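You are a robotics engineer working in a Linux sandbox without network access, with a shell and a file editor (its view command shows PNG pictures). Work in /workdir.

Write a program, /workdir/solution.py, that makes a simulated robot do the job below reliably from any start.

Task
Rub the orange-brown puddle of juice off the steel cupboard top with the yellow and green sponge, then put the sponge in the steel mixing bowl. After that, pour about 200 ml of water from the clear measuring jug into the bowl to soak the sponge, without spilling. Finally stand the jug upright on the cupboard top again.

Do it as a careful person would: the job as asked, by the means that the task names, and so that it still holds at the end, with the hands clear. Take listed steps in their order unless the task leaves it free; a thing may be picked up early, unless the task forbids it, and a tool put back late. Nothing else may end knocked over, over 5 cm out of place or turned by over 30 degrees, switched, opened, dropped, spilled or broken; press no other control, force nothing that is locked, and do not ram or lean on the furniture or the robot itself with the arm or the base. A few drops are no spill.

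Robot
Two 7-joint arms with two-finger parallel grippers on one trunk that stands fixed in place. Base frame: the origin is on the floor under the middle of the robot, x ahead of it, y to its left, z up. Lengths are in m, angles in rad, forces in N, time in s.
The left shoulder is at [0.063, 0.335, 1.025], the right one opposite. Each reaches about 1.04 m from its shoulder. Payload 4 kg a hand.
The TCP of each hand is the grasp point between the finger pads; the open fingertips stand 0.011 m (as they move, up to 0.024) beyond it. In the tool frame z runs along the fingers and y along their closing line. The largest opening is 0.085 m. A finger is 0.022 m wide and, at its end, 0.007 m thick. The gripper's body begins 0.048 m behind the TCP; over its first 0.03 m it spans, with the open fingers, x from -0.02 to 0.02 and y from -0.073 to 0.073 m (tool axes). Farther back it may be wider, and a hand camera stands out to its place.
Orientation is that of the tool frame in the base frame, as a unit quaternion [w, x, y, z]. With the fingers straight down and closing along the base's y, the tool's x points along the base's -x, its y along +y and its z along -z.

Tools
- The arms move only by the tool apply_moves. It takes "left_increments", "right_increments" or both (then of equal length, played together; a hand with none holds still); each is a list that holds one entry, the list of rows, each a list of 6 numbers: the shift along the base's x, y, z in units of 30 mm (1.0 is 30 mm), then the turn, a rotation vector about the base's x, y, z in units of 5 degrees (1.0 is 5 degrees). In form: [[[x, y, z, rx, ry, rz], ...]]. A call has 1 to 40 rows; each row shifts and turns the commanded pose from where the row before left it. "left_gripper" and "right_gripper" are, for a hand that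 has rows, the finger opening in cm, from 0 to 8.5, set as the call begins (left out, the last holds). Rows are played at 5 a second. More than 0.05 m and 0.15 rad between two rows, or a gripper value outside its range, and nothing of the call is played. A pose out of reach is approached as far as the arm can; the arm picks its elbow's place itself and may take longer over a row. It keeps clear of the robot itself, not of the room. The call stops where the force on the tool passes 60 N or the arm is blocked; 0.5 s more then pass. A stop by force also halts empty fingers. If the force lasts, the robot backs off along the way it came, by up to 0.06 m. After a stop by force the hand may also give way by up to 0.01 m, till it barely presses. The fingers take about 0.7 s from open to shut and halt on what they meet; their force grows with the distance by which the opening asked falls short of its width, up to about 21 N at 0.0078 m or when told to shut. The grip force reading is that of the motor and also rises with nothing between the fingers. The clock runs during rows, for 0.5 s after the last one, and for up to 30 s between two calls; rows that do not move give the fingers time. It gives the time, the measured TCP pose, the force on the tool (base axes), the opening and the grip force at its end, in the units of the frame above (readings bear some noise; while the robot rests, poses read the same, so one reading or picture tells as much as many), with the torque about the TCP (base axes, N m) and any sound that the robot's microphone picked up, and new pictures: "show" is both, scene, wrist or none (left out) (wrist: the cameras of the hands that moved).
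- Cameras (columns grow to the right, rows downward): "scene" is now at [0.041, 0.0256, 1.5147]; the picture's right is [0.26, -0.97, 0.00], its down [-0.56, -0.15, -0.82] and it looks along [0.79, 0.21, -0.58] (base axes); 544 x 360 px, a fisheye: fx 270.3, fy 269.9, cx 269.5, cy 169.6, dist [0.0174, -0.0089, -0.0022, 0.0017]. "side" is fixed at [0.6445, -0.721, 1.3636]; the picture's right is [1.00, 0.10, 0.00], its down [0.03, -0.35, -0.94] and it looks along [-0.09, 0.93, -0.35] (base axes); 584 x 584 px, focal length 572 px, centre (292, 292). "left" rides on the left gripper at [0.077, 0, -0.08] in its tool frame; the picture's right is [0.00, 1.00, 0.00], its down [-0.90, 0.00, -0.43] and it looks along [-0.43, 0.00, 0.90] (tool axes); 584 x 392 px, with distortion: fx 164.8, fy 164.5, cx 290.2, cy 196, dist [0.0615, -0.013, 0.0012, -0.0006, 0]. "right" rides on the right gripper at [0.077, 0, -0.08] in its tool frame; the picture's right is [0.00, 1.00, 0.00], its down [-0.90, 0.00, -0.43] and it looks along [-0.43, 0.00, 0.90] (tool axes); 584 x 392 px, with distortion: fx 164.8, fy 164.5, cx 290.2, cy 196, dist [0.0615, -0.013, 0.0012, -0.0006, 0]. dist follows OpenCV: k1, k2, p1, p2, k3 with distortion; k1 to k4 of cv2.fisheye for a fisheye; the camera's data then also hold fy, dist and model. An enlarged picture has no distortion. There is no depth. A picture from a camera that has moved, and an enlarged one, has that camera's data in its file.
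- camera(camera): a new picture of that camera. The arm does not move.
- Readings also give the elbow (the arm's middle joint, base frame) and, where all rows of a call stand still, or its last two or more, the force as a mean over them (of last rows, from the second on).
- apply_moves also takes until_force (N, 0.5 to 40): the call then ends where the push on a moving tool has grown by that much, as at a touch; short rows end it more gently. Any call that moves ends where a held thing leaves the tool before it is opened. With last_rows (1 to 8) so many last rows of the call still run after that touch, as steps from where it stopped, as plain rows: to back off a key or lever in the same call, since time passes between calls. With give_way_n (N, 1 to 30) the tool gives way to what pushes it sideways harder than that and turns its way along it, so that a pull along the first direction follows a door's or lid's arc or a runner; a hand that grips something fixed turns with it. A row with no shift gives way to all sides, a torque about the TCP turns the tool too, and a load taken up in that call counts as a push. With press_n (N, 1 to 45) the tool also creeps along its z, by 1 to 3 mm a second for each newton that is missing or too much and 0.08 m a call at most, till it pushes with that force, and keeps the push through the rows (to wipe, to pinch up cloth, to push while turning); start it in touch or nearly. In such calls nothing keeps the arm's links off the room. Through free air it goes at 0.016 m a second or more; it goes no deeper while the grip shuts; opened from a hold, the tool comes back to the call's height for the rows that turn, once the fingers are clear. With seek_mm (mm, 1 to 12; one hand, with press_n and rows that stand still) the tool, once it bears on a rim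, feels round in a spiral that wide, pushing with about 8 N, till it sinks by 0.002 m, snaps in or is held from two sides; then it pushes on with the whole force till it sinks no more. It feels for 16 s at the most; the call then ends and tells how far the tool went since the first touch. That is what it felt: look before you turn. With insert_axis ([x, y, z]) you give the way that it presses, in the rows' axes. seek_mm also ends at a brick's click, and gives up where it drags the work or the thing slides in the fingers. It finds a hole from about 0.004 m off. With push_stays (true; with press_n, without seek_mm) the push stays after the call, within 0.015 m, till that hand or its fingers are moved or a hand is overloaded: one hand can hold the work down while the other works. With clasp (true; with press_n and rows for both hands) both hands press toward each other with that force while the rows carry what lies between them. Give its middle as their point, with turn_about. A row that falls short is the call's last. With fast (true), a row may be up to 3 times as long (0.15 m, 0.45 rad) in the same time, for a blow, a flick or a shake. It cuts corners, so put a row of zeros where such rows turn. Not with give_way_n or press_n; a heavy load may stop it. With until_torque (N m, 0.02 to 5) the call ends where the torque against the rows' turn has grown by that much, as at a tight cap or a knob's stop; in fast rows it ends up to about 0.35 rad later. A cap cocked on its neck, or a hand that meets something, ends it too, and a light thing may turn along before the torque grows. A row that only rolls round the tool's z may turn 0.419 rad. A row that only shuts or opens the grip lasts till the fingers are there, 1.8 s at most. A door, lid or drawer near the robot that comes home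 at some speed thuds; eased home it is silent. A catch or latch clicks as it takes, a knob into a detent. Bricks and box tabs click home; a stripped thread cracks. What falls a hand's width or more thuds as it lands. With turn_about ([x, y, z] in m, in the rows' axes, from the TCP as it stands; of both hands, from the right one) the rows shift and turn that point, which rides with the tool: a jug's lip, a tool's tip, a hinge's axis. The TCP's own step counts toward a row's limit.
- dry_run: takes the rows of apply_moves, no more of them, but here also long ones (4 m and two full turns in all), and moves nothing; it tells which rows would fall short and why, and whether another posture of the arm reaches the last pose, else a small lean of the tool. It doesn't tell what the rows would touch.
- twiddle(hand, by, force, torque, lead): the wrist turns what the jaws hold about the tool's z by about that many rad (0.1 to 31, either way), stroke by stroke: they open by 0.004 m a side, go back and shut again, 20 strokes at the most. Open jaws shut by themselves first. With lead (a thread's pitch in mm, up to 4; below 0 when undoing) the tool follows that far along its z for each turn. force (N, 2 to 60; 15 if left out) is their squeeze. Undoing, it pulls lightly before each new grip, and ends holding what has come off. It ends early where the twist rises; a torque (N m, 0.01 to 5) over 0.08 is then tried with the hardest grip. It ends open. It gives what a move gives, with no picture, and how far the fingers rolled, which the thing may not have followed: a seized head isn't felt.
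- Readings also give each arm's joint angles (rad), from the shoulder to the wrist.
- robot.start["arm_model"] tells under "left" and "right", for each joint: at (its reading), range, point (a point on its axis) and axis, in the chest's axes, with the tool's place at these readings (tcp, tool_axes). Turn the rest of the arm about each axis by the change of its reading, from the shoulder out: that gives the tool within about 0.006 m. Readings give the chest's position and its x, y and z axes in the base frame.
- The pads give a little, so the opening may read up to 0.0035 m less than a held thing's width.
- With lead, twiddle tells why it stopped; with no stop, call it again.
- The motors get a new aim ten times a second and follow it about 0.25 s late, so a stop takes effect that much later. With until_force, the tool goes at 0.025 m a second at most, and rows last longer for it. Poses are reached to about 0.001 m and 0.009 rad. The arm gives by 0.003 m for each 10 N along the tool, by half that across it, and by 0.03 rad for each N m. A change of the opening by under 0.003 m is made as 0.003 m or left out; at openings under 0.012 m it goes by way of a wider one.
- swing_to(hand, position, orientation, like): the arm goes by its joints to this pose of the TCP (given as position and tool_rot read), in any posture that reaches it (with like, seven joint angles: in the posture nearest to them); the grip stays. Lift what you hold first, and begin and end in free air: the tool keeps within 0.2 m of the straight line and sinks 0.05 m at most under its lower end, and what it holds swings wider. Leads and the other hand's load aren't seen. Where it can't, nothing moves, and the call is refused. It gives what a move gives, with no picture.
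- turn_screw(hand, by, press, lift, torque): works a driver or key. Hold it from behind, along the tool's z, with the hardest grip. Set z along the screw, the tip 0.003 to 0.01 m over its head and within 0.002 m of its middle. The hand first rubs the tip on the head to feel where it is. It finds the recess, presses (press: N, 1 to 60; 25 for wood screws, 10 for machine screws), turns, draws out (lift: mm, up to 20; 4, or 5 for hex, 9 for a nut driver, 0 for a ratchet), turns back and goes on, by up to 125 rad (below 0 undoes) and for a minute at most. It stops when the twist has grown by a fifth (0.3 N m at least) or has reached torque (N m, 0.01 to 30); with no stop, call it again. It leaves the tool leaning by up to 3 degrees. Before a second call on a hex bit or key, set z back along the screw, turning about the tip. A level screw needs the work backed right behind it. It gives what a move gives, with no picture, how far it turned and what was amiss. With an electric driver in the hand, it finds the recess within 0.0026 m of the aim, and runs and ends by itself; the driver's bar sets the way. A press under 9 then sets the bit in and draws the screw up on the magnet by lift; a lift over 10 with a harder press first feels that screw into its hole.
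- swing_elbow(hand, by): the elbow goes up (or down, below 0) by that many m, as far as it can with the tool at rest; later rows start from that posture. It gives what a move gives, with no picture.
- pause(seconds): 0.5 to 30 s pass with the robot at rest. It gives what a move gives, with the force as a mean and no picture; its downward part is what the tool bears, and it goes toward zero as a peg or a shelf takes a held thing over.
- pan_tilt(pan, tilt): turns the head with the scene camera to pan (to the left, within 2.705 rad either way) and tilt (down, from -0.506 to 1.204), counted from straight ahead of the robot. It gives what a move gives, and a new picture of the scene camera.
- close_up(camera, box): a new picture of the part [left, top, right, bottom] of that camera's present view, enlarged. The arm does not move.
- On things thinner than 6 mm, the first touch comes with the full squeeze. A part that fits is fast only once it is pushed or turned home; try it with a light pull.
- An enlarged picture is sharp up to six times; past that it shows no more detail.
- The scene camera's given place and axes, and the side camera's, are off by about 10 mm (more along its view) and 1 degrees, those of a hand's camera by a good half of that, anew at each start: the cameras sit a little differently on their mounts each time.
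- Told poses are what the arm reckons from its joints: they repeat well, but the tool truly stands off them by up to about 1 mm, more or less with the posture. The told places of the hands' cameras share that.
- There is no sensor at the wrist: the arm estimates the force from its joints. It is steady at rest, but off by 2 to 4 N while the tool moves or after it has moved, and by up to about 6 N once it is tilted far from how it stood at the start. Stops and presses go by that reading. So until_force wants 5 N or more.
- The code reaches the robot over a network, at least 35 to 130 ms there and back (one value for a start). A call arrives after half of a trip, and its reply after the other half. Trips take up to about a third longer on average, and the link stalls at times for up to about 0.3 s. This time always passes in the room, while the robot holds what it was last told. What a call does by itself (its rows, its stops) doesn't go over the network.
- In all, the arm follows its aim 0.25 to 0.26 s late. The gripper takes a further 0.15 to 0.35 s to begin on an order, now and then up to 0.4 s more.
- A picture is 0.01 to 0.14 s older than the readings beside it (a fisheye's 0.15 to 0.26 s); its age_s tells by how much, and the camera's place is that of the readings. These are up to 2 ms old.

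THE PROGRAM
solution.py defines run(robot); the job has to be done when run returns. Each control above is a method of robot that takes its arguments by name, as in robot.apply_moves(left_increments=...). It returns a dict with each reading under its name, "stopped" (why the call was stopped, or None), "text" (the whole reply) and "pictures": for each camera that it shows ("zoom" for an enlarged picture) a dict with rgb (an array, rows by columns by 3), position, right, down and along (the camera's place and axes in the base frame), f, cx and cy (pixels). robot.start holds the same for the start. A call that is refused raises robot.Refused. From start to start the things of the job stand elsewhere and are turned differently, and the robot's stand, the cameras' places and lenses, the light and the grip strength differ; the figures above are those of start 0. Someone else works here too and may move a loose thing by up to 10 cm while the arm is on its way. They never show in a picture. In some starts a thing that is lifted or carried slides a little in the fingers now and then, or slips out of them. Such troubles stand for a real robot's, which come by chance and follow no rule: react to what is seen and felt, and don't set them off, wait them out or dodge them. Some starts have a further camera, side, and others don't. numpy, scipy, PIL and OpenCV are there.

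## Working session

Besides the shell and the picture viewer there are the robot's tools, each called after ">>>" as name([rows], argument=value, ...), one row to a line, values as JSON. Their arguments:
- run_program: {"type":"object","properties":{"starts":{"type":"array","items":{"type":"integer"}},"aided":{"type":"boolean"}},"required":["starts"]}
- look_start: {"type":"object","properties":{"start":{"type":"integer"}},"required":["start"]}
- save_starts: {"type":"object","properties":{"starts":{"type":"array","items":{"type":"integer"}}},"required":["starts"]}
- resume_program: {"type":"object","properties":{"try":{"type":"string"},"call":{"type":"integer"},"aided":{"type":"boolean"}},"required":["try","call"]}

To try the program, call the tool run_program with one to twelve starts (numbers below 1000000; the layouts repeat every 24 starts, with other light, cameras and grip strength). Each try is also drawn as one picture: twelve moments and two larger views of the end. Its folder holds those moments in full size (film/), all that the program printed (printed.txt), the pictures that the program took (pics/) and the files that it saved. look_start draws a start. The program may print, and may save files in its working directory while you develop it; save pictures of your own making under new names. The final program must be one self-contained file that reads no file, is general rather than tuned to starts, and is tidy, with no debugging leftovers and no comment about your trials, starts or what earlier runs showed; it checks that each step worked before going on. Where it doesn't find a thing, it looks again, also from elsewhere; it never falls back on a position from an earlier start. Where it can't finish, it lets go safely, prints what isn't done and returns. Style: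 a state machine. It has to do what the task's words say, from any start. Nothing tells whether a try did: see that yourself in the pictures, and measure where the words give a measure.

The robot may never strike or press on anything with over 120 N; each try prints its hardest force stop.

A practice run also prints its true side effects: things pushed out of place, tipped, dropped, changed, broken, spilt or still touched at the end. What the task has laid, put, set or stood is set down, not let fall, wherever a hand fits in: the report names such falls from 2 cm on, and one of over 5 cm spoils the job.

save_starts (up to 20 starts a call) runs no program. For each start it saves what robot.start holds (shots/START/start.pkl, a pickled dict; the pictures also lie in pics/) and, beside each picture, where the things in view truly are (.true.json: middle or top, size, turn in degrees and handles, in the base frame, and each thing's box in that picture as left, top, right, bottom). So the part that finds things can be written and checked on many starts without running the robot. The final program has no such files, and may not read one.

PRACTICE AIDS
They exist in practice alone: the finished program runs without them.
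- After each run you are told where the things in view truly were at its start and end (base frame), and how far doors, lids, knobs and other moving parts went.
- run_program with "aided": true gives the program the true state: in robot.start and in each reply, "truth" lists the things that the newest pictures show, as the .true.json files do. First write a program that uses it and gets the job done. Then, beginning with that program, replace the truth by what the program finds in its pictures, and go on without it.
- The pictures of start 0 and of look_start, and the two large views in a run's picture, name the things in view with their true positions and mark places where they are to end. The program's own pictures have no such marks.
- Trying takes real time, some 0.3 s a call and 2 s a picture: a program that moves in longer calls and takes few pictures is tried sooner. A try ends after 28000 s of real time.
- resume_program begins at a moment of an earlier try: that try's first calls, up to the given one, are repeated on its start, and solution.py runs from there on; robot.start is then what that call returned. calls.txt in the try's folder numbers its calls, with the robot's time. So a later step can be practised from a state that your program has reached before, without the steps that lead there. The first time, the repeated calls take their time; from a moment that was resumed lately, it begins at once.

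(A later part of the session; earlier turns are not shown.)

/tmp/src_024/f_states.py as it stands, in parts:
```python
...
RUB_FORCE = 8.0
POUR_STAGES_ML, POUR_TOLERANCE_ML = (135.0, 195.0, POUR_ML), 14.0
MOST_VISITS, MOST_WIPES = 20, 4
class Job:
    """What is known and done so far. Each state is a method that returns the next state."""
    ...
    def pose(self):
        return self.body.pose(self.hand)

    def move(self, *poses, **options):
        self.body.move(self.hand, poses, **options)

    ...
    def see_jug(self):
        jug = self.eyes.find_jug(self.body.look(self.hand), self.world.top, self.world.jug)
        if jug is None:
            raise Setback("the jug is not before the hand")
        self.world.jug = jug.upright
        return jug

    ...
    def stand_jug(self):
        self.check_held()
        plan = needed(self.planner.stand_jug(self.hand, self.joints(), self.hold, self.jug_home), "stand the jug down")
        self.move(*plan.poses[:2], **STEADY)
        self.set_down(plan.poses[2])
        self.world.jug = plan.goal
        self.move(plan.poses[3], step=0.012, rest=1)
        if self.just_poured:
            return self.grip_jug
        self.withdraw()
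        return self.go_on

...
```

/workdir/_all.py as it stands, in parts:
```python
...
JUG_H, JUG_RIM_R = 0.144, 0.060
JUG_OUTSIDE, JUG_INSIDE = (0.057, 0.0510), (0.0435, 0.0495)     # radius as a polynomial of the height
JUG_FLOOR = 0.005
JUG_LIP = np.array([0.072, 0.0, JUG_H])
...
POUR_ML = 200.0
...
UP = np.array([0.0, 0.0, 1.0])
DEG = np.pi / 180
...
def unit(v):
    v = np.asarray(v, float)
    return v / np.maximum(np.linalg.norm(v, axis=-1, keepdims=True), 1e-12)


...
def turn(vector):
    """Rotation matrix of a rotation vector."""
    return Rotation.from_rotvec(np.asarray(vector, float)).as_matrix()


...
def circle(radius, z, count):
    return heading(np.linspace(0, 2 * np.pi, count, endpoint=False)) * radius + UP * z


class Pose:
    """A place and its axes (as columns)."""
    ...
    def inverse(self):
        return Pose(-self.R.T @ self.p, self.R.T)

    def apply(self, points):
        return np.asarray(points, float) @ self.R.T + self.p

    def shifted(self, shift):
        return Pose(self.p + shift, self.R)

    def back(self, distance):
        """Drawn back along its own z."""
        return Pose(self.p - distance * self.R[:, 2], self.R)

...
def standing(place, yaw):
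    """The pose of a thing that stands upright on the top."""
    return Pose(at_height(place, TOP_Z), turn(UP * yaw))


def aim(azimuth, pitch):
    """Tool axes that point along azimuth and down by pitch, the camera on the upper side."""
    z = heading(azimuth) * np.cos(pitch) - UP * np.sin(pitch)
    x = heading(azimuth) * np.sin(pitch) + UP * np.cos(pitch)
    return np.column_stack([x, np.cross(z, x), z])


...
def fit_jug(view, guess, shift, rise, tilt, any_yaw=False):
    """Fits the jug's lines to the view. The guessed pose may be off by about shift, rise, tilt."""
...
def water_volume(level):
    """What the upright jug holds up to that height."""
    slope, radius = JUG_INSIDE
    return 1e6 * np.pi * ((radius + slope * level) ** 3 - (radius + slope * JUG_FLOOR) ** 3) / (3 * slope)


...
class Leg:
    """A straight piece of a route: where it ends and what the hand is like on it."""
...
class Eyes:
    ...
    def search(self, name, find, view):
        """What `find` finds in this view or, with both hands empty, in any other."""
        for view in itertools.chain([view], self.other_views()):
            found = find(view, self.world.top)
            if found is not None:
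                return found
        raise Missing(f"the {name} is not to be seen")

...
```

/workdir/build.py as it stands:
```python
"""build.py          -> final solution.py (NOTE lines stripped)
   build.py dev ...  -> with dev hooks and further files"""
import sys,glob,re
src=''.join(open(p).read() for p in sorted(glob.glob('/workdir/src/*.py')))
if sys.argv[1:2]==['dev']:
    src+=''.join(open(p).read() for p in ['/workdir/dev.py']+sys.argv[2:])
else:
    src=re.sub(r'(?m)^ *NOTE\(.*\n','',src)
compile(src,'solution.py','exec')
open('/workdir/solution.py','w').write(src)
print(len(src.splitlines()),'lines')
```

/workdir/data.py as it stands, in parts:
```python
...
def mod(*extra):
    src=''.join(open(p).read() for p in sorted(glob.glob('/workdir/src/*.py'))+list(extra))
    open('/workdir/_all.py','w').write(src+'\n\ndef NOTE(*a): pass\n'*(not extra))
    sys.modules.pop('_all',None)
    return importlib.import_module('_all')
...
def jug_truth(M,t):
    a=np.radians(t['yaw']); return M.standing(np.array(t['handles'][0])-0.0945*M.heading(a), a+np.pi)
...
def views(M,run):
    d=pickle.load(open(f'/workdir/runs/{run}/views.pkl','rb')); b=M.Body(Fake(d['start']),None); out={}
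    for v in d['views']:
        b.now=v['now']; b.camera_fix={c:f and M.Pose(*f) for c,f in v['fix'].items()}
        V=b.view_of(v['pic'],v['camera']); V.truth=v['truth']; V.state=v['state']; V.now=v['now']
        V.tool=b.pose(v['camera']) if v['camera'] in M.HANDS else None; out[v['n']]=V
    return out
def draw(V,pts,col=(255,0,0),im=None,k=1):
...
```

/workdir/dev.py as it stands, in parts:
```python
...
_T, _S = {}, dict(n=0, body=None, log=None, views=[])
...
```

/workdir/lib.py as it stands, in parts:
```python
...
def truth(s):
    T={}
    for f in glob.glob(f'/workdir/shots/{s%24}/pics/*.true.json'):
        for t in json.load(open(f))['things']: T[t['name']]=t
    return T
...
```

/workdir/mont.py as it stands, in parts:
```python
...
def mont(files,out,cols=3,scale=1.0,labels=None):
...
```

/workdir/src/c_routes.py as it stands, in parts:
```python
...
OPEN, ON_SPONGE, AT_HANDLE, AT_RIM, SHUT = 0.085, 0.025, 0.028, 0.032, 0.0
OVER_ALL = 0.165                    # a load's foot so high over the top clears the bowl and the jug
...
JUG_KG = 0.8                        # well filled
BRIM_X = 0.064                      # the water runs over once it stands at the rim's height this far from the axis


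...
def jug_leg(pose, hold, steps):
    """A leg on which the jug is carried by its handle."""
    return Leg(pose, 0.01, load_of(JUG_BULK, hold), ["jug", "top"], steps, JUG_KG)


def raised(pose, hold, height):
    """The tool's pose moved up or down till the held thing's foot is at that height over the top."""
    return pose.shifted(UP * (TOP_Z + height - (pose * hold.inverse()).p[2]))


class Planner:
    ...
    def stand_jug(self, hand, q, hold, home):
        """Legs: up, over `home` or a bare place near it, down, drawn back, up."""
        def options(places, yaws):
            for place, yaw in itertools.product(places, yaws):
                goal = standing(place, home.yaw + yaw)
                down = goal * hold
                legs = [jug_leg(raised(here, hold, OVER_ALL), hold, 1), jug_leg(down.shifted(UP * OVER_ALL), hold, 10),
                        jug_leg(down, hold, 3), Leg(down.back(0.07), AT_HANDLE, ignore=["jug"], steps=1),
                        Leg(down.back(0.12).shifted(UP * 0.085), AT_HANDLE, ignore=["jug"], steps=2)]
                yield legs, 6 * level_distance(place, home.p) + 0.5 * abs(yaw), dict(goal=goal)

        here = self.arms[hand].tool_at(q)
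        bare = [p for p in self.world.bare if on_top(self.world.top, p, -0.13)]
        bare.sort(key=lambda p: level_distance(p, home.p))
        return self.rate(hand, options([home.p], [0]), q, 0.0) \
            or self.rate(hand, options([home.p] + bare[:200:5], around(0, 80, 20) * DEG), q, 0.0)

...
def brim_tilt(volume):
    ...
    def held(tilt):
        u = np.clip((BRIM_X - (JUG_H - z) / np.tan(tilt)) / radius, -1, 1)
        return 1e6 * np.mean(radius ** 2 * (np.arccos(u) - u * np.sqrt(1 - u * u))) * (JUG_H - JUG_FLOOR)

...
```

```bash
cd /workdir/exp; cat > q2.py <<'E'
import sys,glob,re,pickle; import numpy as np
R=[]
for d in sorted(glob.glob('/workdir/runs/02[45678]_start*')):
    L=open(d+'/log.txt').read().splitlines()
    P=[list(map(float,l.split()[1:])) for l in L if l.startswith('pour ')]
    V=[v for v in pickle.load(open(d+'/views.pkl','rb'))['views'] if v['state']=='carry_jug' and v['camera']!='scene']
    if len(P)!=2 or len(V)!=2: continue
    h=V[0]['camera']; a,b=[v['now'] for v in V]
    dq=np.abs(np.subtract(a[h+'_joint angles'],b[h+'_joint angles'])).max()
    R.append((dq,P[0][0]-P[1][1],(b[h+'_contact_force'][2]-a[h+'_contact_force'][2])/9.81*1000))
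R=np.array(sorted(R)); np.set_printoptions(precision=2,suppress=True,linewidth=200)
print(R[:25].T); print(R.mean(0),R.std(0)/len(R)**.5)
E
python q2.py
cat > q3.py <<'E'
import sys,glob; sys.path.insert(0,'/workdir')
import data,cv2,numpy as np,mont
M=data.mod(); from _all import *
best=[]
for run in ['026_start24','026_start26','025_start2','025_start21','024_start13','024_start14','026_start34','026_start35','024_start10','024_start12','025_start22','025_start23']:
    V=data.views(M,run)
    for n,v in V.items():
        if v.state=='grip_jug' and v.model is None:
            r=v.rgb.astype(int); best.append((((r[...,0]-r[...,1]>25)&(abs(r[...,1]-r[...,2])<15)).sum(),run,n,v)); break
best.sort(key=lambda b:-b[0]); ims=[]
for s,run,n,v in best[:4]:
    J=fit_jug(v,data.jug_truth(M,v.truth['measuring jug']),.005,.002,.5*DEG).pose; im=None
    for ml in (250,500,750,1000):
        l=brentq(lambda l:water_volume(l)-ml,0,.2); im=data.draw(v,J.apply(circle(np.polyval(JUG_OUTSIDE,l),l,120)),(0,0,255),im,k=2)
    ims.append(im[...,::-1]); print(run,n,s)
mont.mont(ims[:2],'/workdir/v/a.png',2)
E
python q3.py
```

```text
[[  0.     0.01   0.01   0.01   0.01   0.02   0.02   0.02   0.02   0.02   0.02   0.02   0.02   0.02   0.03   0.03   0.03   0.03   0.03   0.03   0.03   0.04   0.04   0.04   0.04]
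 [134.22 109.41 143.17 145.74 134.43 126.43 130.56 132.71 157.84 124.68 123.27 116.14 121.37 122.99 144.85 107.92 117.76 133.7  156.08 119.19 112.04 123.65 139.51 140.8  131.26]
 [ 40.77  91.74 163.1  163.1  163.1  -40.77 -61.16  61.16 163.1   50.97  91.74  91.74   0.   468.91 -30.58  30.58 142.71 122.32 -30.58 112.13  71.36 122.32 112.13 142.71 101.94]]
[  0.19 132.68 112.35] [ 0.07  1.92 17.4 ]
026_start35 78 81
024_start10 74 53
025_start23 58 47
024_start13 71 42
```

View /workdir/v/a.png

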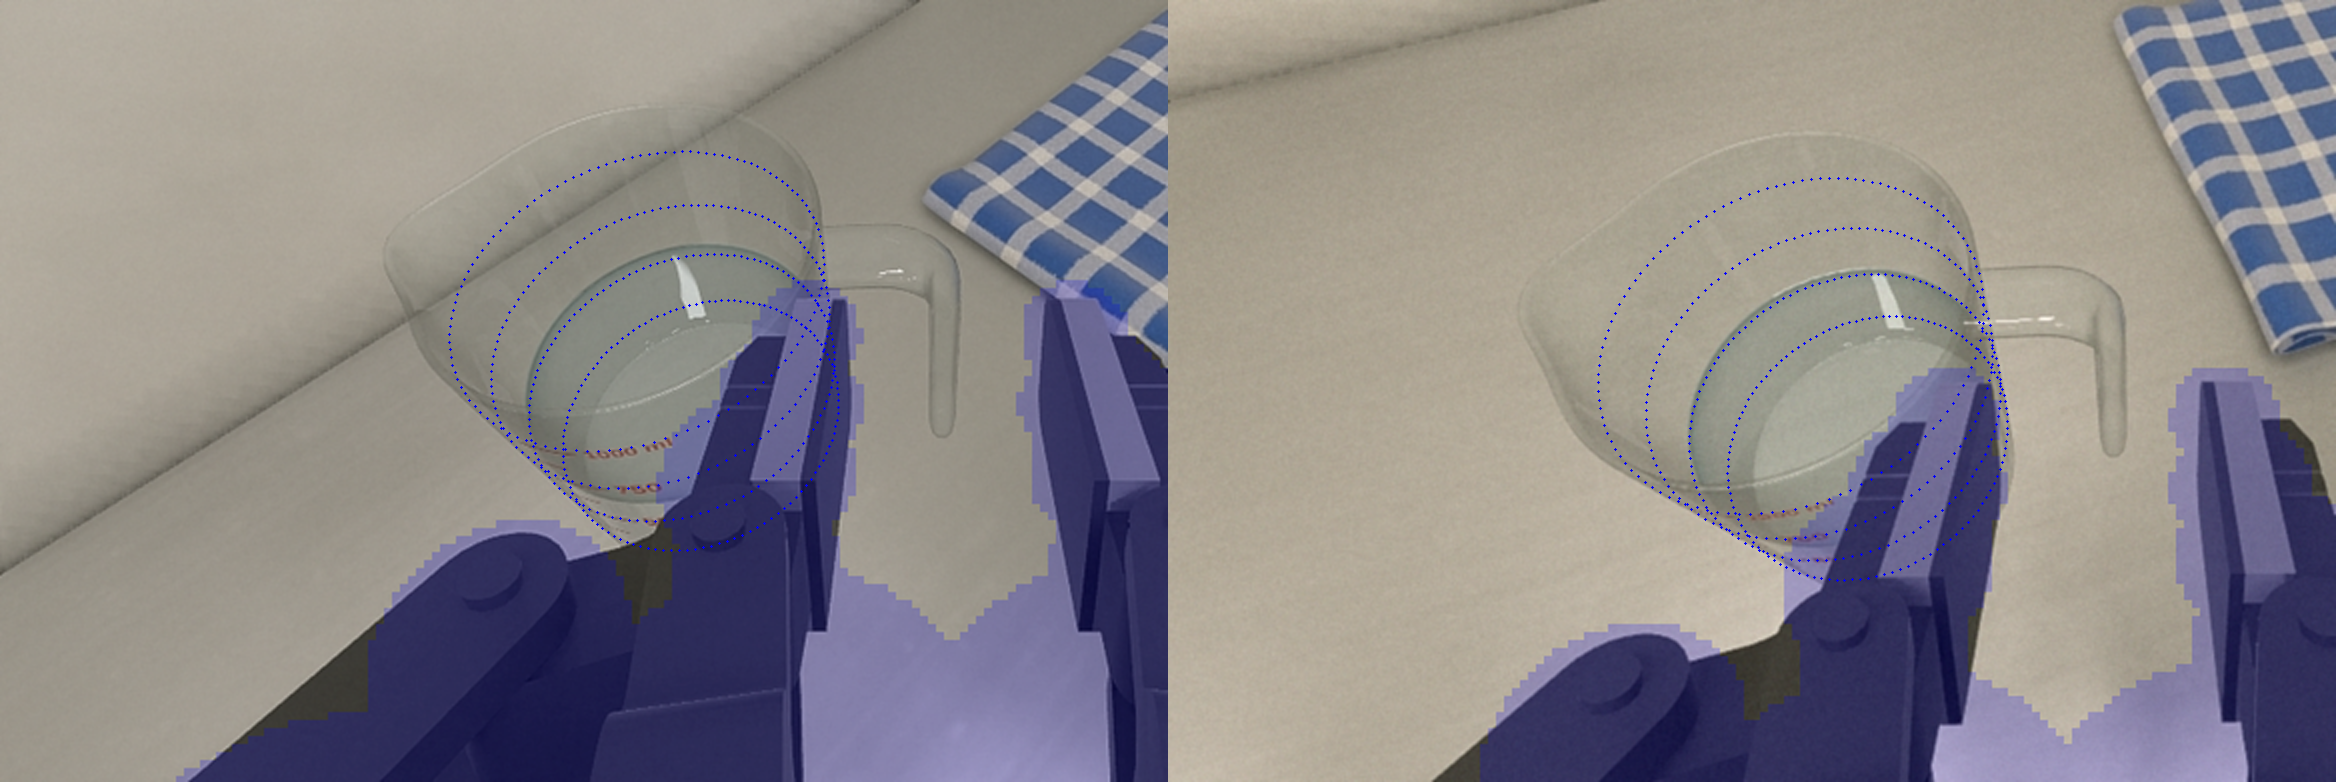

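```bash
cd /workdir/exp; cat >> q1.py <<'E'
def bt(volume,X,h):
    z = np.linspace(JUG_FLOOR, JUG_H, 140); radius = np.polyval(JUG_INSIDE, z)
    def held(tilt):
        u = np.clip((X - (JUG_H + h - z) / np.tan(tilt)) / radius, -1, 1)
        return 1e6 * np.mean(radius ** 2 * (np.arccos(u) - u * np.sqrt(1 - u * u))) * (JUG_H - JUG_FLOOR)
    return brentq(lambda tilt: held(tilt) - np.clip(volume, 20, 1100), 1 * DEG, 89 * DEG)/DEG
for X in (.064,.072,.076,.08,.085):
    f=lambda h:np.array([[r[3]-bt(r[1],X,h),r[4]-bt(r[2],X,h)] for r in R])
    h=brentq(lambda h:f(h).mean(),-.01,.05); e=f(h); print(X,round(h,4),e.std(0),(e[:,1]-e[:,0]).mean().round(2),(e[:,1]-e[:,0]).std().round(2),np.polyfit(R[:,0],e.mean(1),1)[0].round(4), [round(bt(v,X,h),1) for v in (200,300,400,500,600,700)])
T=np.r_[R[:,3],R[:,4]]; V=np.r_[R[:,1],R[:,2]]; c=np.polyfit(V,T,1); print('lin',c*[100,1],(T-np.polyval(c,V)).std()); c=np.polyfit(V,T,2); print('quad',c*[1e4,100,1],(T-np.polyval(c,V)).std())
e=(T-np.polyval(np.polyfit(V,T,1),V)).reshape(2,-1); print((e[1]-e[0]).mean(),(e[1]-e[0]).std(),np.polyfit(e[0],e[1],1),np.sort(e[1]-e[0]))
E
python q1.py | tail -9
```

```text
0.064 -0.0003 [0.6  0.59] -0.46 0.37 0.0062 [65.2, 60.0, 55.5, 51.1, 46.5, 41.0]
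0.072 0.012 [0.45 0.45] -0.04 0.31 -0.0001 [64.2, 59.6, 55.6, 51.9, 47.9, 43.4]
0.076 0.0181 [0.46 0.47] 0.14 0.29 -0.0027 [63.7, 59.5, 55.7, 52.2, 48.5, 44.3]
0.08 0.0243 [0.52 0.51] 0.29 0.28 -0.005 [63.3, 59.3, 55.8, 52.5, 49.1, 45.2]
0.085 0.032 [0.6  0.59] 0.46 0.27 -0.0075 [62.9, 59.2, 55.9, 52.8, 49.6, 46.1]
lin [-3.92 71.38] 0.4669543875636536
quad [ 0.23 -5.65 74.46] 0.44733665483200885
-0.008532984420523526 0.2948539466570987 [ 0.83 -0.01] [-0.83 -0.65 -0.49 -0.48 -0.34 -0.31 -0.3  -0.28 -0.25 -0.24 -0.23 -0.22 -0.2  -0.18 -0.17 -0.17 -0.16 -0.15 -0.12 -0.06 -0.03 -0.02 -0.02 -0.01  0.04  0.04  0.08  0.08  0.08  0.09  0.09  0.1   0.14
  0.14  0.16  0.17  0.22  0.22  0.23  0.25  0.34  0.39  0.4   0.4   0.4   0.41  0.45  0.56]
```

```bash
cd /workdir; cat > moved.py <<'E'
"""moved.py RUN: jumps between successive sightings of a thing that the robot didn't cause"""
import sys,glob,re,numpy as np
for d in sorted(glob.glob(f'/workdir/runs/{sys.argv[1]}_start*')):
    last={}; out=[]
    for l in open(d+'/log.txt'):
        if l.startswith('=='):
            st=l.split()[1]
            if st in('wipe','lay_sponge','stow_sponge'): last.pop('sponge',None)
            if st in('go_on',) and prev=='turn_jug' or st=='stand_jug': last.pop('jug',None)
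            prev=st
        m=re.match(r'(sponge|jug|bowl) \S+ .*?\[(.*?)\]',l); f=re.search(r'fit ([\d.]+)',l)
        if m and f and float(f[1])>0.4:
            p=np.array(m[2].split(),float)
            if m[1] in last and np.linalg.norm(p-last[m[1]])>0.02: out.append(f'{st}:{m[1]} {((p-last[m[1]])*1000).round()[:2]}')
            last[m[1]]=p
        m=re.search(r'#(\d+) .* w=([\d.]+) ',l)
    if out: print(d.split('/')[-1],*out)
E
python moved.py '02[4-8]'
python - <<'E'
p='/workdir/src/c_routes.py'; s=open(p).read()
s=s.replace('''BRIM_X = 0.064                      # the water runs over once it stands at the rim's height this far from the axis
''','''BRIM = JUG_LIP + 0.012 * UP         # the water runs out till its surface, drawn on, passes through this point
''')
s=s.replace("u = np.clip((BRIM_X - (JUG_H - z) / np.tan(tilt)) / radius, -1, 1)","u = np.clip((BRIM[0] - (BRIM[2] - z) / np.tan(tilt)) / radius, -1, 1)")
s=s.replace('''        """Legs: up, over `home` or a bare place near it, down, drawn back, up."""''','''        """Legs: up, over `home` or a bare place near it, down, level out from under the handle's bar, back, up."""''')
s=s.replace('''                legs = [jug_leg(raised(here, hold, OVER_ALL), hold, 1), jug_leg(down.shifted(UP * OVER_ALL), hold, 10),
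                        jug_leg(down, hold, 3), Leg(down.back(0.07), AT_HANDLE, ignore=["jug"], steps=1),
                        Leg(down.back(0.12).shifted(UP * 0.085), AT_HANDLE, ignore=["jug"], steps=2)]
''','''                out = [down.shifted(-0.045 * unit(down.R[:, 2] * [1, 1, 0])), down.back(0.07), down.back(0.12).shifted(UP * 0.085)]
                legs = [jug_leg(raised(here, hold, OVER_ALL), hold, 1), jug_leg(down.shifted(UP * OVER_ALL), hold, 10),
                        jug_leg(down, hold, 3)] + [Leg(pose, AT_HANDLE, ignore=["jug"], steps=1) for pose in out]
''')
open(p,'w').write(s)
p='/workdir/src/f_states.py'; s=open(p).read()
s=s.replace('''        self.move(plan.poses[3], step=0.012, rest=1)
        if self.just_poured''','''        self.move(*[pose.shifted(-UP * 0.003) for pose in plan.poses[2:4]], step=0.005)     # lets a leaning jug settle
        self.move(plan.poses[4], step=0.012, rest=1)
        if self.just_poured''')
s=s.replace("(135.0, 195.0, POUR_ML)","(135.0, 197.0, POUR_ML)")
open(p,'w').write(s)
E
cat > exp/rel.py <<'E'

def run(robot):
    import pickle
    job = Job(robot); _S['job'] = job; b = job.body; w = job.world
    job.hand, job.opening, job.held = 'right', AT_HANDLE, 'jug'
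    job.hold = min([Pose([-0.096, 0, 0.105], turn([0, -0.0365, 0]) @ aim(s * np.pi / 2, p * DEG)).back(0.008) for s in (-1, 1) for p in (22, 30, 37)], key=lambda h: (job.pose() * h.inverse()).tilt)
    w.top = standing([0.454, -0.1], 0); w.bowl = np.array([0.634, 0.323, 0.9]); job.jug_home = standing((job.pose() * job.hold.inverse()).p, (job.pose() * job.hold.inverse()).yaw)
    job.just_poured = True
    job.stand_jug(); j = job.see_jug(); print(j.pose.p, j.fit, job.jug_home.p)
E
python build.py dev exp/rel.py
```

```text
024_start15 carry_jug:bowl [-37. -30.] carry_jug:bowl [28. 28.]
024_start6 carry_jug:bowl [-70.  -4.] survey:bowl [69.  3.] carry_jug:bowl [-49.  -7.] carry_jug:bowl [45.  6.] carry_jug:bowl [-46.  -7.] carry_jug:bowl [47.  8.]
025_start7 carry_jug:bowl [-31. -24.] carry_jug:bowl [27. 19.] carry_jug:bowl [-28. -18.] carry_jug:bowl [27. 17.]
026_start25 carry_jug:bowl [-37. -23.] carry_jug:bowl [28. 26.]
026_start30 carry_jug:bowl [-65.  -3.] survey:bowl [66.  3.] carry_jug:bowl [-58.  -4.] survey:bowl [56.  3.] carry_jug:bowl [-60.  -3.] survey:bowl [62.  4.] carry_jug:bowl [-47.  -5.] carry_jug:bowl [38. 12.]
1851 lines
```

>>> resume_program(try="027_start41", call=112, aided=true)

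```text
start 41: the program ran to its end; ended at 319 s after 8 calls; force stops 0; side effects: none; picture: runs/032_start41/film.png
truly, at the start (base frame, m): sponge middle [0.781, -0.314, 0.916]; bowl top [0.634, 0.323, 0.904], turned -151.0 degrees; measuring jug middle [0.718, -0.129, 0.972], turned -48.0 degrees; steel mixing bowl middle [0.634, 0.323, 0.962], turned -151.0 degrees
truly, at the end (base frame, m): measuring jug middle [0.71, -0.128, 0.972], turned -44.0 degrees; steel mixing bowl middle [0.634, 0.323, 0.962], turned -151.0 degrees; tea towel middle [0.798, -0.55, 0.903], its own corners [[0.684, -0.717, 0.901], [0.689, -0.715, 0.903], [0.688, -0.708, 0.904], [0.688, -0.704, 0.906]], 27% lying open
[ 0.702 -0.108  0.902] 0.5517617386038269 [ 0.704 -0.118  0.9  ]
```

```bash
cd /workdir; python build.py dev
```

```text
1842 lines
```

>>> run_program(starts=[100001,200002,300003,400004,500005,600006,700007,800008,900009,123456,654321,777777])

```text
start 100001: the program ran to its end; ended at 325 s after 128 calls; force stops 0; side effects: none; picture: runs/033_start100001/film.png
truly, at the start (base frame, m): sponge middle [0.781, -0.314, 0.916]; bowl top [0.634, 0.323, 0.904], turned -151.0 degrees; measuring jug middle [0.718, -0.129, 0.972], turned -48.0 degrees; steel mixing bowl middle [0.634, 0.323, 0.962], turned -151.0 degrees; steel cupboard top top [0.742, -0.1, 0.9], turned -90.0 degrees
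truly, at the end (base frame, m): sponge middle [0.634, 0.323, 0.92]; bowl top [0.634, 0.323, 0.904], turned -151.0 degrees; measuring jug middle [0.716, -0.123, 0.972], turned -43.0 degrees; steel mixing bowl middle [0.634, 0.323, 0.962], turned -151.0 degrees; steel cupboard top top [0.742, -0.1, 0.9], turned -90.0 degrees
truly, parts that move: left steel cupboard sliding door slides from 0 (shut) to 640 (open) mm: 0 at the start, 0 to 0 on the way, 0 at the end; spray bottle trigger turns from 0 (shut) to 20 (open) degrees: -0 at the start, -0 to -0 on the way, -0 at the end
Poured about 199 ml.

start 200002: the program ran to its end; ended at 334 s after 122 calls; force stops 0; side effects: none; picture: runs/033_start200002/film.png
truly, at the start (base frame, m): sponge middle [0.547, -0.25, 0.916]; measuring jug middle [0.719, -0.135, 0.972], turned -62.0 degrees; steel mixing bowl middle [0.619, 0.409, 0.962], turned 98.0 degrees; steel cupboard top top [0.742, 0.0, 0.9], turned -90.0 degrees
truly, at the end (base frame, m): sponge middle [0.634, 0.412, 0.924]; measuring jug middle [0.69, -0.119, 0.972], turned -102.0 degrees; steel mixing bowl middle [0.619, 0.409, 0.962], turned 98.0 degrees; steel cupboard top top [0.742, 0.0, 0.9], turned -90.0 degrees
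truly, parts that move: right steel cupboard sliding door slides from 0 (shut) to 640 (open) mm: 0 at the start, 0 to 0 on the way, 0 at the end; left steel cupboard sliding door slides from 0 (shut) to 640 (open) mm: 0 at the start, 0 to 0 on the way, 0 at the end
Poured about 207 ml.

start 300003: the program ran to its end; ended at 324 s after 124 calls; force stops 0; side effects: none; picture: runs/033_start300003/film.png
truly, at the start (base frame, m): sponge middle [0.554, -0.475, 0.916]; bowl top [0.559, 0.208, 0.904], turned -11.0 degrees; measuring jug middle [0.964, -0.159, 0.972], turned 27.0 degrees; steel mixing bowl middle [0.559, 0.208, 0.962], turned -11.0 degrees; steel cupboard top top [0.742, -0.1, 0.9], turned -90.0 degrees
truly, at the end (base frame, m): sponge middle [0.562, 0.214, 0.92]; bowl top [0.559, 0.208, 0.904], turned -11.0 degrees; measuring jug middle [0.772, -0.122, 0.972], turned 53.0 degrees; steel mixing bowl middle [0.559, 0.208, 0.962], turned -11.0 degrees; steel cupboard top top [0.742, -0.1, 0.9], turned -90.0 degrees
truly, parts that move: spray bottle trigger turns from 0 (shut) to 20 (open) degrees: -0 at the start, -0 to -0 on the way, -0 at the end; right steel cupboard sliding door slides from 0 (shut) to 640 (open) mm: 0 at the start, 0 to 0 on the way, 0 at the end; left steel cupboard sliding door slides from 0 (shut) to 640 (open) mm: 0 at the start, 0 to 0 on the way, 0 at the end
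Poured about 197 ml.

start 400004: the program ran to its end; ended at 267 s after 105 calls; force stops 0; side effects: none; picture: runs/033_start400004/film.png
truly, at the start (base frame, m): sponge middle [0.655, 0.041, 0.916]; measuring jug middle [0.86, 0.035, 0.972], turned 165.0 degrees; steel mixing bowl middle [0.68, 0.298, 0.962], turned -95.0 degrees; steel cupboard top top [0.742, 0.0, 0.9], turned -90.0 degrees
truly, at the end (base frame, m): sponge middle [0.679, 0.298, 0.92]; bowl top [0.68, 0.298, 0.904], turned -95.0 degrees; measuring jug middle [0.835, 0.022, 0.972], turned 157.0 degrees; steel mixing bowl middle [0.68, 0.298, 0.962], turned -95.0 degrees; steel cupboard top top [0.742, 0.0, 0.9], turned -90.0 degrees
truly, parts that move: left steel cupboard sliding door slides from 0 (shut) to 640 (open) mm: 0 at the start, 0 to 0 on the way, 0 at the end
Poured about 199 ml.

start 500005: the program ran to its end; ended at 317 s after 122 calls; force stops 0; side effects: none; picture: runs/033_start500005/film.png
truly, at the start (base frame, m): sponge middle [0.664, -0.197, 0.916]; bowl top [0.628, 0.191, 0.904], turned 34.0 degrees; measuring jug middle [0.928, -0.262, 0.972], turned -166.0 degrees; steel mixing bowl middle [0.628, 0.191, 0.962], turned 34.0 degrees; steel cupboard top top [0.792, -0.05, 0.9], turned -90.0 degrees
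truly, at the end (base frame, m): sponge middle [0.637, 0.199, 0.923]; bowl top [0.628, 0.191, 0.904], turned 34.0 degrees; measuring jug middle [0.873, -0.269, 0.972], turned -133.0 degrees; steel mixing bowl middle [0.628, 0.191, 0.962], turned 34.0 degrees; steel cupboard top top [0.792, -0.05, 0.9], turned -90.0 degrees
truly, parts that move: left steel cupboard sliding door slides from 0 (shut) to 640 (open) mm: 0 at the start, 0 to 0 on the way, 0 at the end; spray bottle trigger turns from 0 (shut) to 20 (open) degrees: -0 at the start, -0 to -0 on the way, -0 at the end
Poured about 201 ml.

start 600006: the program ran to its end; ended at 353 s after 144 calls; force stops 0; side effects: none; picture: runs/033_start600006/film.png
truly, at the start (base frame, m): sponge middle [0.486, -0.219, 0.916]; bowl top [0.649, 0.309, 0.904], turned 18.0 degrees; measuring jug middle [0.769, -0.154, 0.972], turned -98.0 degrees; steel mixing bowl middle [0.649, 0.309, 0.962], turned 18.0 degrees; steel cupboard top top [0.742, -0.05, 0.9], turned -90.0 degrees
truly, at the end (base frame, m): sponge middle [0.651, 0.31, 0.92]; measuring jug middle [0.702, -0.085, 0.972], turned -85.0 degrees; steel mixing bowl middle [0.649, 0.309, 0.962], turned 18.0 degrees
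truly, parts that move: right steel cupboard sliding door slides from 0 (shut) to 640 (open) mm: 0 at the start, 0 to 0 on the way, 0 at the end; left steel cupboard sliding door slides from 0 (shut) to 640 (open) mm: 0 at the start, 0 to 0 on the way, 0 at the end
carry_jug: the bowl is not to be seen
Poured about 194 ml.

start 700007: the program ran to its end; ended at 278 s after 108 calls; force stops 0; side effects: none; picture: runs/033_start700007/film.png
truly, at the start (base frame, m): sponge middle [0.574, -0.243, 0.916]; bowl top [0.665, 0.27, 0.904], turned -25.0 degrees; measuring jug middle [0.829, -0.035, 0.972], turned 86.0 degrees; steel mixing bowl middle [0.665, 0.27, 0.962], turned -25.0 degrees; steel cupboard top top [0.742, -0.05, 0.9], turned -90.0 degrees
truly, at the end (base frame, m): sponge middle [0.679, 0.27, 0.923]; measuring jug middle [0.831, -0.041, 0.972], turned 75.0 degrees; steel mixing bowl middle [0.665, 0.27, 0.962], turned -25.0 degrees; steel cupboard top top [0.742, -0.05, 0.9], turned -90.0 degrees
truly, parts that move: right steel cupboard sliding door slides from 0 (shut) to 640 (open) mm: 0 at the start, 0 to 0 on the way, 0 at the end
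Poured about 202 ml.

start 800008: the program ran to its end; ended at 314 s after 116 calls; force stops 0; side effects: none; picture: runs/033_start800008/film.png
truly, at the start (base frame, m): sponge middle [0.465, -0.592, 0.916]; measuring jug middle [0.626, -0.8, 0.972], turned 139.0 degrees; steel mixing bowl middle [0.709, -0.213, 0.962], turned 167.0 degrees; steel cupboard top top [0.525, -0.595, 0.9], turned -135.0 degrees
truly, at the end (base frame, m): sponge middle [0.71, -0.212, 0.92]; measuring jug middle [0.572, -0.7, 0.972], turned 112.0 degrees; steel mixing bowl middle [0.709, -0.213, 0.962], turned 167.0 degrees; steel cupboard top top [0.525, -0.595, 0.9], turned -135.0 degrees
truly, parts that move: left steel cupboard sliding door slides from 0 (shut) to 640 (open) mm: 0 at the start, 0 to 0 on the way, 0 at the end
Poured about 196 ml.

start 900009: the program ran to its end; ended at 337 s after 129 calls; force stops 0; side effects: none; picture: runs/033_start900009/film.png
truly, at the start (base frame, m): sponge middle [0.823, 0.358, 0.916]; bowl top [0.243, 0.677, 0.904], turned 30.0 degrees; measuring jug middle [0.829, 0.598, 0.972], turned 99.0 degrees; steel mixing bowl middle [0.243, 0.677, 0.962], turned 30.0 degrees; steel cupboard top top [0.631, 0.489, 0.9], turned -45.0 degrees
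truly, at the end (base frame, m): sponge middle [0.245, 0.678, 0.92]; measuring jug middle [0.831, 0.588, 0.972], turned 88.0 degrees; steel mixing bowl middle [0.243, 0.677, 0.962], turned 30.0 degrees; steel cupboard top top [0.631, 0.489, 0.9], turned -45.0 degrees; calculator middle [0.083, 0.875, 0.91], turned -45.0 degrees
truly, parts that move: left steel cupboard sliding door slides from 0 (shut) to 640 (open) mm: 0 at the start, 0 to 0 on the way, 0 at the end
Poured about 200 ml.

start 123456: the program ran to its end; ended at 263 s after 106 calls; force stops 0; side effects: none; picture: runs/033_start123456/film.png
truly, at the start (base frame, m): sponge middle [0.732, -0.164, 0.916]; bowl top [0.556, 0.222, 0.904], turned 169.0 degrees; measuring jug middle [0.869, 0.178, 0.972], turned -50.0 degrees; steel mixing bowl middle [0.556, 0.222, 0.962], turned 169.0 degrees; steel cupboard top top [0.742, -0.05, 0.9], turned -90.0 degrees
truly, at the end (base frame, m): sponge middle [0.563, 0.232, 0.922]; bowl top [0.556, 0.222, 0.904], turned 169.0 degrees; measuring jug middle [0.763, 0.137, 0.972], turned -65.0 degrees; steel mixing bowl middle [0.556, 0.222, 0.962], turned 169.0 degrees; steel cupboard top top [0.742, -0.05, 0.9], turned -90.0 degrees
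truly, parts that move: left steel cupboard sliding door slides from 0 (shut) to 640 (open) mm: 0 at the start, 0 to 0 on the way, 0 at the end
Poured about 224 ml.

start 654321: the program ran to its end; ended at 278 s after 104 calls; force stops 0; side effects: none; picture: runs/033_start654321/film.png
truly, at the start (base frame, m): sponge middle [0.823, 0.358, 0.916]; bowl top [0.243, 0.677, 0.904], turned 30.0 degrees; measuring jug middle [0.829, 0.598, 0.972], turned 99.0 degrees; steel mixing bowl middle [0.243, 0.677, 0.962], turned 30.0 degrees; steel cupboard top top [0.631, 0.489, 0.9], turned -45.0 degrees
truly, at the end (base frame, m): sponge middle [0.246, 0.69, 0.922]; measuring jug middle [0.829, 0.59, 0.972], turned 96.0 degrees; steel mixing bowl middle [0.243, 0.677, 0.962], turned 30.0 degrees; steel cupboard top top [0.631, 0.489, 0.9], turned -45.0 degrees
truly, parts that move: left steel cupboard sliding door slides from 0 (shut) to 640 (open) mm: 0 at the start, 0 to 0 on the way, 0 at the end
Poured about 202 ml.

start 777777: the program ran to its end; ended at 282 s after 107 calls; force stops 0; side effects: none; picture: runs/033_start777777/film.png
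truly, at the start (base frame, m): sponge middle [0.823, 0.358, 0.916]; bowl top [0.243, 0.677, 0.904], turned 30.0 degrees; measuring jug middle [0.829, 0.598, 0.972], turned 99.0 degrees; steel mixing bowl middle [0.243, 0.677, 0.962], turned 30.0 degrees; steel cupboard top top [0.631, 0.489, 0.9], turned -45.0 degrees
truly, at the end (base frame, m): sponge middle [0.246, 0.692, 0.923]; measuring jug middle [0.83, 0.593, 0.972], turned 97.0 degrees; steel mixing bowl middle [0.243, 0.677, 0.962], turned 30.0 degrees; steel cupboard top top [0.631, 0.489, 0.9], turned -45.0 degrees; calculator middle [0.083, 0.875, 0.91], turned -45.0 degrees
truly, parts that move: left steel cupboard sliding door slides from 0 (shut) to 640 (open) mm: 0 at the start, 0 to 0 on the way, 0 at the end
Poured about 190 ml.
```

```bash
cd /workdir; python brief.py 033 | cut -c1-200; python moved.py 033; grep -h "^bowl" runs/033_start600006/log.txt; for s in 123456 600006; do awk '/== fetch_jug/{f=1} f' runs/033_start$s/log.txt | grep -E "until_force': 6|^gauge|^pour|^peak" | cut -c1-150; done
```

```text
033_start100001 S fs g g W c st lay S fs g g st S fj G G cj P sj G cj P sj G S fin
     gauge 503 501 363 301 | tilt 56.98>56.99 59.40>59.72 | left [] 1.0
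033_start123456 S fs g g W c st S fj G G cj P sj G cj P sj G S fin
     gauge 533 532 418 308 | tilt 55.76>55.59 58.83>59.29 | left [] 1.0
033_start200002 S fs g g W c st S fj fr TURN S fj G G cj P sj G cj P sj G S fin
     gauge 553 558 434 351 | tilt 54.78>54.78 57.60>57.54 | left [] 1.0
033_start300003 S fs g g W c st S fj fr TURN S fj G G cj P sj G cj P sj G S fin
     gauge 444 448 310 251 | tilt 59.10>59.37 61.90>61.58 | left [] 1.0
033_start400004 S fs g g W c st S fj G G cj P sj G cj P sj G S fin
     gauge 500 487 366 288 | tilt 57.50>57.47 60.53>60.87 | left [] 1.0
033_start500005 S fs g g W c st S fj fr TURN S fj G G cj P sj G cj P sj G S fin
     gauge 620 623 483 423 | tilt 52.34>52.46 54.59>54.52 | left [] 1.0
033_start600006 S fs g g W c st S fj G G cj REC sj S fj G G cj P sj G cj P sj G S fin
     gauge 642 631 637 626 492 432 | tilt 52.22>52.27 54.59>54.56 | left [] 1.0
     ! carry_jug: the bowl is not to be seen x1
033_start654321 S fs g g W c st S fj G G cj P sj G cj P sj G S fin
     gauge 588 595 473 393 | tilt 53.38>53.31 56.11>56.10 | left [] 1.0
033_start700007 S fs g g W c st S fj G G cj P sj G cj P sj G S fin
     gauge 585 589 456 387 | tilt 53.61>53.43 55.86>55.61 | left [] 1.0
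033_start777777 S fs g g W c st S fj G G cj P sj G cj P sj G S fin
     gauge 508 500 379 310 | tilt 57.02>57.21 60.28>60.72 | left [] 1.0
033_start800008 S fs g g W c st S fj fr TURN S fj G G cj P sj G G cj P sj G S fin
     gauge 591 598 440 439 403 | tilt 53.26>53.45 54.84>54.92 | left [] 1.0
033_start900009 S fs g g W c lay S fs g g st S fj G G cj P sj G cj P sj G S fin
     gauge 454 465 324 265 | tilt 58.41>58.64 61.00>60.91 | left [] 1.0
bowl scene [0.654 0.312 0.9  ] fit 0.71 seen 25440.00
bowl scene+left [0.651 0.31  0.9  ] fit 1.10 seen 9.00
bowl scene+left [0.651 0.31  0.9  ] fit 1.10 seen 2809.00
bowl scene [0.655 0.31  0.9  ] fit 0.69 seen 25440.00
bowl scene+left [0.652 0.312 0.9  ] fit 0.21 seen 9.00
bowl scene+left [0.691 0.421 0.9  ] fit 0.24 seen 2809.00
bowl scene [0.656 0.311 0.9  ] fit 0.71 seen 25440.00
bowl scene+left [0.65  0.321 0.9  ] fit 0.26 seen 9.00
bowl scene+left [0.65  0.321 0.9  ] fit 0.26 seen 2809.00
bowl scene+left [0.656 0.311 0.9  ] fit 0.32 seen 9.00
bowl scene+left [0.656 0.313 0.9  ] fit 0.32 seen 2809.00
gauge 533 ml wfit 0.77
gauge 532 ml wfit 0.75
pour 531.992 531.992 135.0 0.0 55.765
peak told 55.59
   #73 185.8 apply r n=11 {'until_force': 6} p=[0.813 0.07  1.009] w=0.0099 F=[-0. -2. -1.] q=[ 0.52  0.84 -0.07  1.35 -0.71 -0.32  0.61] stopped in r
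gauge 418 ml wfit 0.74
pour 531.992 418.203 197.0 0.634 58.836
peak told 59.29
   #92 234.5 apply r n=11 {'until_force': 6} p=[0.788 0.059 1.006] w=0.0099 F=[ 0. -2. -0.] q=[ 0.41  0.8  -0.19  1.48 -0.44 -0.36  0.45] stopped in r
gauge 308 ml wfit 0.71
gauge 642 ml wfit 0.84
gauge 631 ml wfit 0.77
   #71 171.3 apply l n=11 {'until_force': 6} p=[ 0.698 -0.19   1.016] w=0.0100 F=[ 0. -0. -7.] q=[ 0.98  0.9   0.08  1.19 -1.63 -0.73  1.25] stopped i
   #72 172.5 apply l n=5 {'until_force': 6} p=[ 0.699 -0.19   1.016] w=0.0100 F=[ 1.  1. -5.] q=[ 0.98  0.9   0.07  1.19 -1.64 -0.73  1.26] stopped in
gauge 637 ml wfit 0.80
gauge 626 ml wfit 0.74
pour 626.299 626.299 135.0 0.0 52.226
peak told 52.27
   #110 271.1 apply l n=11 {'until_force': 6} p=[ 0.686 -0.168  1.009] w=0.0100 F=[-1.  2. -2.] q=[ 1.02  0.9   0.11  1.22 -1.68 -0.8   1.21] stopped 
gauge 492 ml wfit 0.69
pour 626.299 491.656 197.0 0.056 54.595
peak told 54.56
   #129 321.5 apply l n=11 {'until_force': 6} p=[ 0.692 -0.166  1.012] w=0.0100 F=[ 2.  2. -3.] q=[ 1.02  0.92  0.11  1.16 -1.75 -0.85  1.27] stopped 
gauge 432 ml wfit 0.66
```

```bash
cd /workdir; awk '/== grip_sponge/{f=1} /== fetch_jug/{f=0} f' runs/033_start900009/log.txt | grep -v picture | cut -c1-125 | head -42; for d in runs/027* runs/033*; do echo -n "${d#runs/} "; awk '/== wipe/{f=1} /== survey/{f=0} f' $d/log.txt | grep -o "w=0.0[0-4][0-9]*" | uniq | sed 's/w=0.0//' | tr '\n' ' '; echo; done
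```

```text
== grip_sponge  t=48 call=18
sponge left fit 0.95 at [0.822 0.358 0.9  ] yaw -107 size [0.09  0.06  0.032]
   #20 50.9 apply l n=6  p=[0.803 0.334 0.978] w=0.0851 F=[-2. -1. -3.] q=[ 0.24  0.95  0.17  0.7   0.34  1.24 -1.3 ] 
== grip_sponge  t=51 call=20
sponge left fit 0.96 at [0.822 0.358 0.9  ] yaw -107 size [0.09  0.06  0.032]
   #22 53.1 apply l n=2  p=[0.803 0.334 0.978] w=0.0851 F=[-2. -1. -3.] q=[ 0.23  0.95  0.17  0.7   0.34  1.24 -1.31] 
   #23 56.3 apply l n=13 {'until_force': 12} p=[0.822 0.359 0.923] w=0.0851 F=[-2. -3. -2.] q=[ 0.19  1.04  0.17  0.68  0.33 
   #24 60.1 apply l n=7 {'left_gripper': 0.0} p=[0.823 0.357 0.932] w=0.0164 F=[-1. -3.  4.] q=[ 0.19  1.03  0.18  0.69  0.33
   #25 61.9 apply l n=5  p=[0.821 0.36  0.957] w=0.0157 F=[-1. -3. -3.] q=[ 0.18  1.03  0.17  0.58  0.32  1.27 -1.26] 
== go_on  t=62 call=25
== wipe  t=62 call=25
   #26 64.8 apply l n=11  p=[0.57  0.294 0.943] w=0.0066 F=[-1.  1. 10.] q=[ 0.54  0.6   0.27  1.53  0.43  1.1  -1.84] 
   #27 66.6 apply l n=6 {'press_n': 8.0} p=[0.569 0.295 0.944] w=0.0066 F=[-1.  0.  8.] q=[ 0.54  0.6   0.27  1.53  0.42  1.1
   #28 75.2 apply l n=40 {'press_n': 8.0} p=[0.49  0.336 0.943] w=0.0066 F=[-8. -1. 12.] q=[ 0.58  0.43  0.32  1.83  0.47  0.
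   #29 83.8 apply l n=40 {'press_n': 8.0} p=[0.508 0.38  0.941] w=0.0063 F=[ 4. -2.  8.] q=[ 0.5   0.43  0.37  1.85  0.48  0.
   #30 87.4 apply l n=15 {'press_n': 8.0} p=[0.585 0.361 0.945] w=0.0066 F=[-6.  1.  9.] q=[ 0.45  0.6   0.34  1.54  0.39  1.
   #31 88.4 apply l n=2  p=[0.588 0.36  0.966] w=0.0066 F=[-1. -1. -5.] q=[ 0.44  0.56  0.34  1.51  0.38  1.06 -1.65] 
== check_top  t=88 call=31
   #32 92.3 apply l n=12  p=[0.375 0.483 1.097] w=0.0066 F=[-0. -1. -3.] q=[ 0.41 -0.08  0.38  1.91  0.58  1.24 -1.5 ] 
left [] 1.0
== go_on  t=94 call=34
== lay_sponge  t=94 call=34
   #35 98.7 apply l n=11  p=[0.488 0.299 0.972] w=0.0066 F=[-2. -1. -3.] q=[ 0.59  0.32  0.2   1.88  0.56  0.96 -1.78] 
   #36 99.5 apply l n=1  p=[0.489 0.298 0.957] w=0.0066 F=[-1. -1. -2.] q=[ 0.6   0.35  0.21  1.9   0.59  0.92 -1.82] 
   #37 101.5 apply l n=11 {'until_force': 6} p=[0.49  0.299 0.948] w=0.0066 F=[-1. -1.  1.] q=[ 0.6   0.36  0.21  1.92  0.59 
   #38 102.8 apply l n=8 {'until_force': 6} p=[0.489 0.299 0.948] w=0.0066 F=[-1. -1.  2.] q=[ 0.59  0.36  0.21  1.92  0.58  
   #39 106.7 apply l n=7 {'left_gripper': 8.5} p=[0.489 0.3   0.949] w=0.0851 F=[-0. -2. -3.] q=[ 0.59  0.36  0.21  1.91  0.5
   #40 108.4 apply l n=5  p=[0.459 0.299 1.096] w=0.0851 F=[-2. -1. -3.] q=[ 0.62  0.14  0.18  1.68  0.52  1.32 -1.62] 
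== go_on  t=108 call=40
== survey  t=108 call=40
   #41 110.9 swing l n=None  p=[0.344 0.182 1.235] w=0.0851 F=[ 0.  0. -1.] q=[ 0.61  0.04  0.14  1.2  -0.    1.89 -1.62] 
   #42 113.8 swing l n=None  p=[0.362 0.438 1.235] w=0.0851 F=[-1. -1. -1.] q=[-0.1   0.04  0.26  1.21 -0.01  1.89 -1.61] 
   #43 117.1 swing l n=None  p=[0.185 0.624 1.235] w=0.0851 F=[ 0. -0. -1.] q=[-1.05  0.04  0.13  1.2  -0.01  1.89 -1.61] 
   #44 120.0 swing l n=None  p=[-0.07   0.622  1.235] w=0.0851 F=[ 0. -0. -1.] q=[-1.9   0.05  0.1   1.2  -0.01  1.9  -1.62] 
top [0.418 0.3   0.9  ] 44.6
jug scene [0.835 0.584 0.901] yaw -81.8 tilt 0.8 fit 0.69 level 0.0616 (462 ml) wfit 0.81
bowl scene [0.245 0.678 0.9  ] fit 0.41 seen 25440.00
inbowl scene 0.0
== fetch_sponge  t=121 call=46
sponge scene fit 0.72 at [0.486 0.301 0.9  ] yaw -114 size [0.09  0.06  0.032]
   #47 129.5 swing l n=None  p=[0.267 0.574 1.235] w=0.0851 F=[-1.  1. -0.] q=[-1.    0.06 -0.14  1.19  0.01  1.89 -1.53] 
   #48 133.5 swing l n=None  p=[0.37  0.248 1.235] w=0.0851 F=[ 0.  1. -2.] q=[ 0.27  0.05  0.02  1.2   0.    1.89 -1.41] 
027_start36 161 
027_start37 200 204 200 204 200 
027_start38 212 215 212 215 
027_start39 167 
027_start40 195 
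027_start41 184 189 184 
027_start42 171 175 171 
027_start43 172 176 172 
027_start44 248 253 248 
027_start45 253 255 253 255 253 
027_start46 211 218 211 
027_start47 192 196 192 
033_start100001 180 185 180 
033_start123456 195 200 195 
033_start200002 184 189 184 189 179 184 
033_start300003 211 207 
033_start400004 223 228 223 
033_start500005 205 208 205 
033_start600006 216 
033_start654321 232 235 241 235 232 
033_start700007 204 207 204 
033_start777777 205 209 205 209 
033_start800008 180 185 180 
033_start900009 066 063 066 
```

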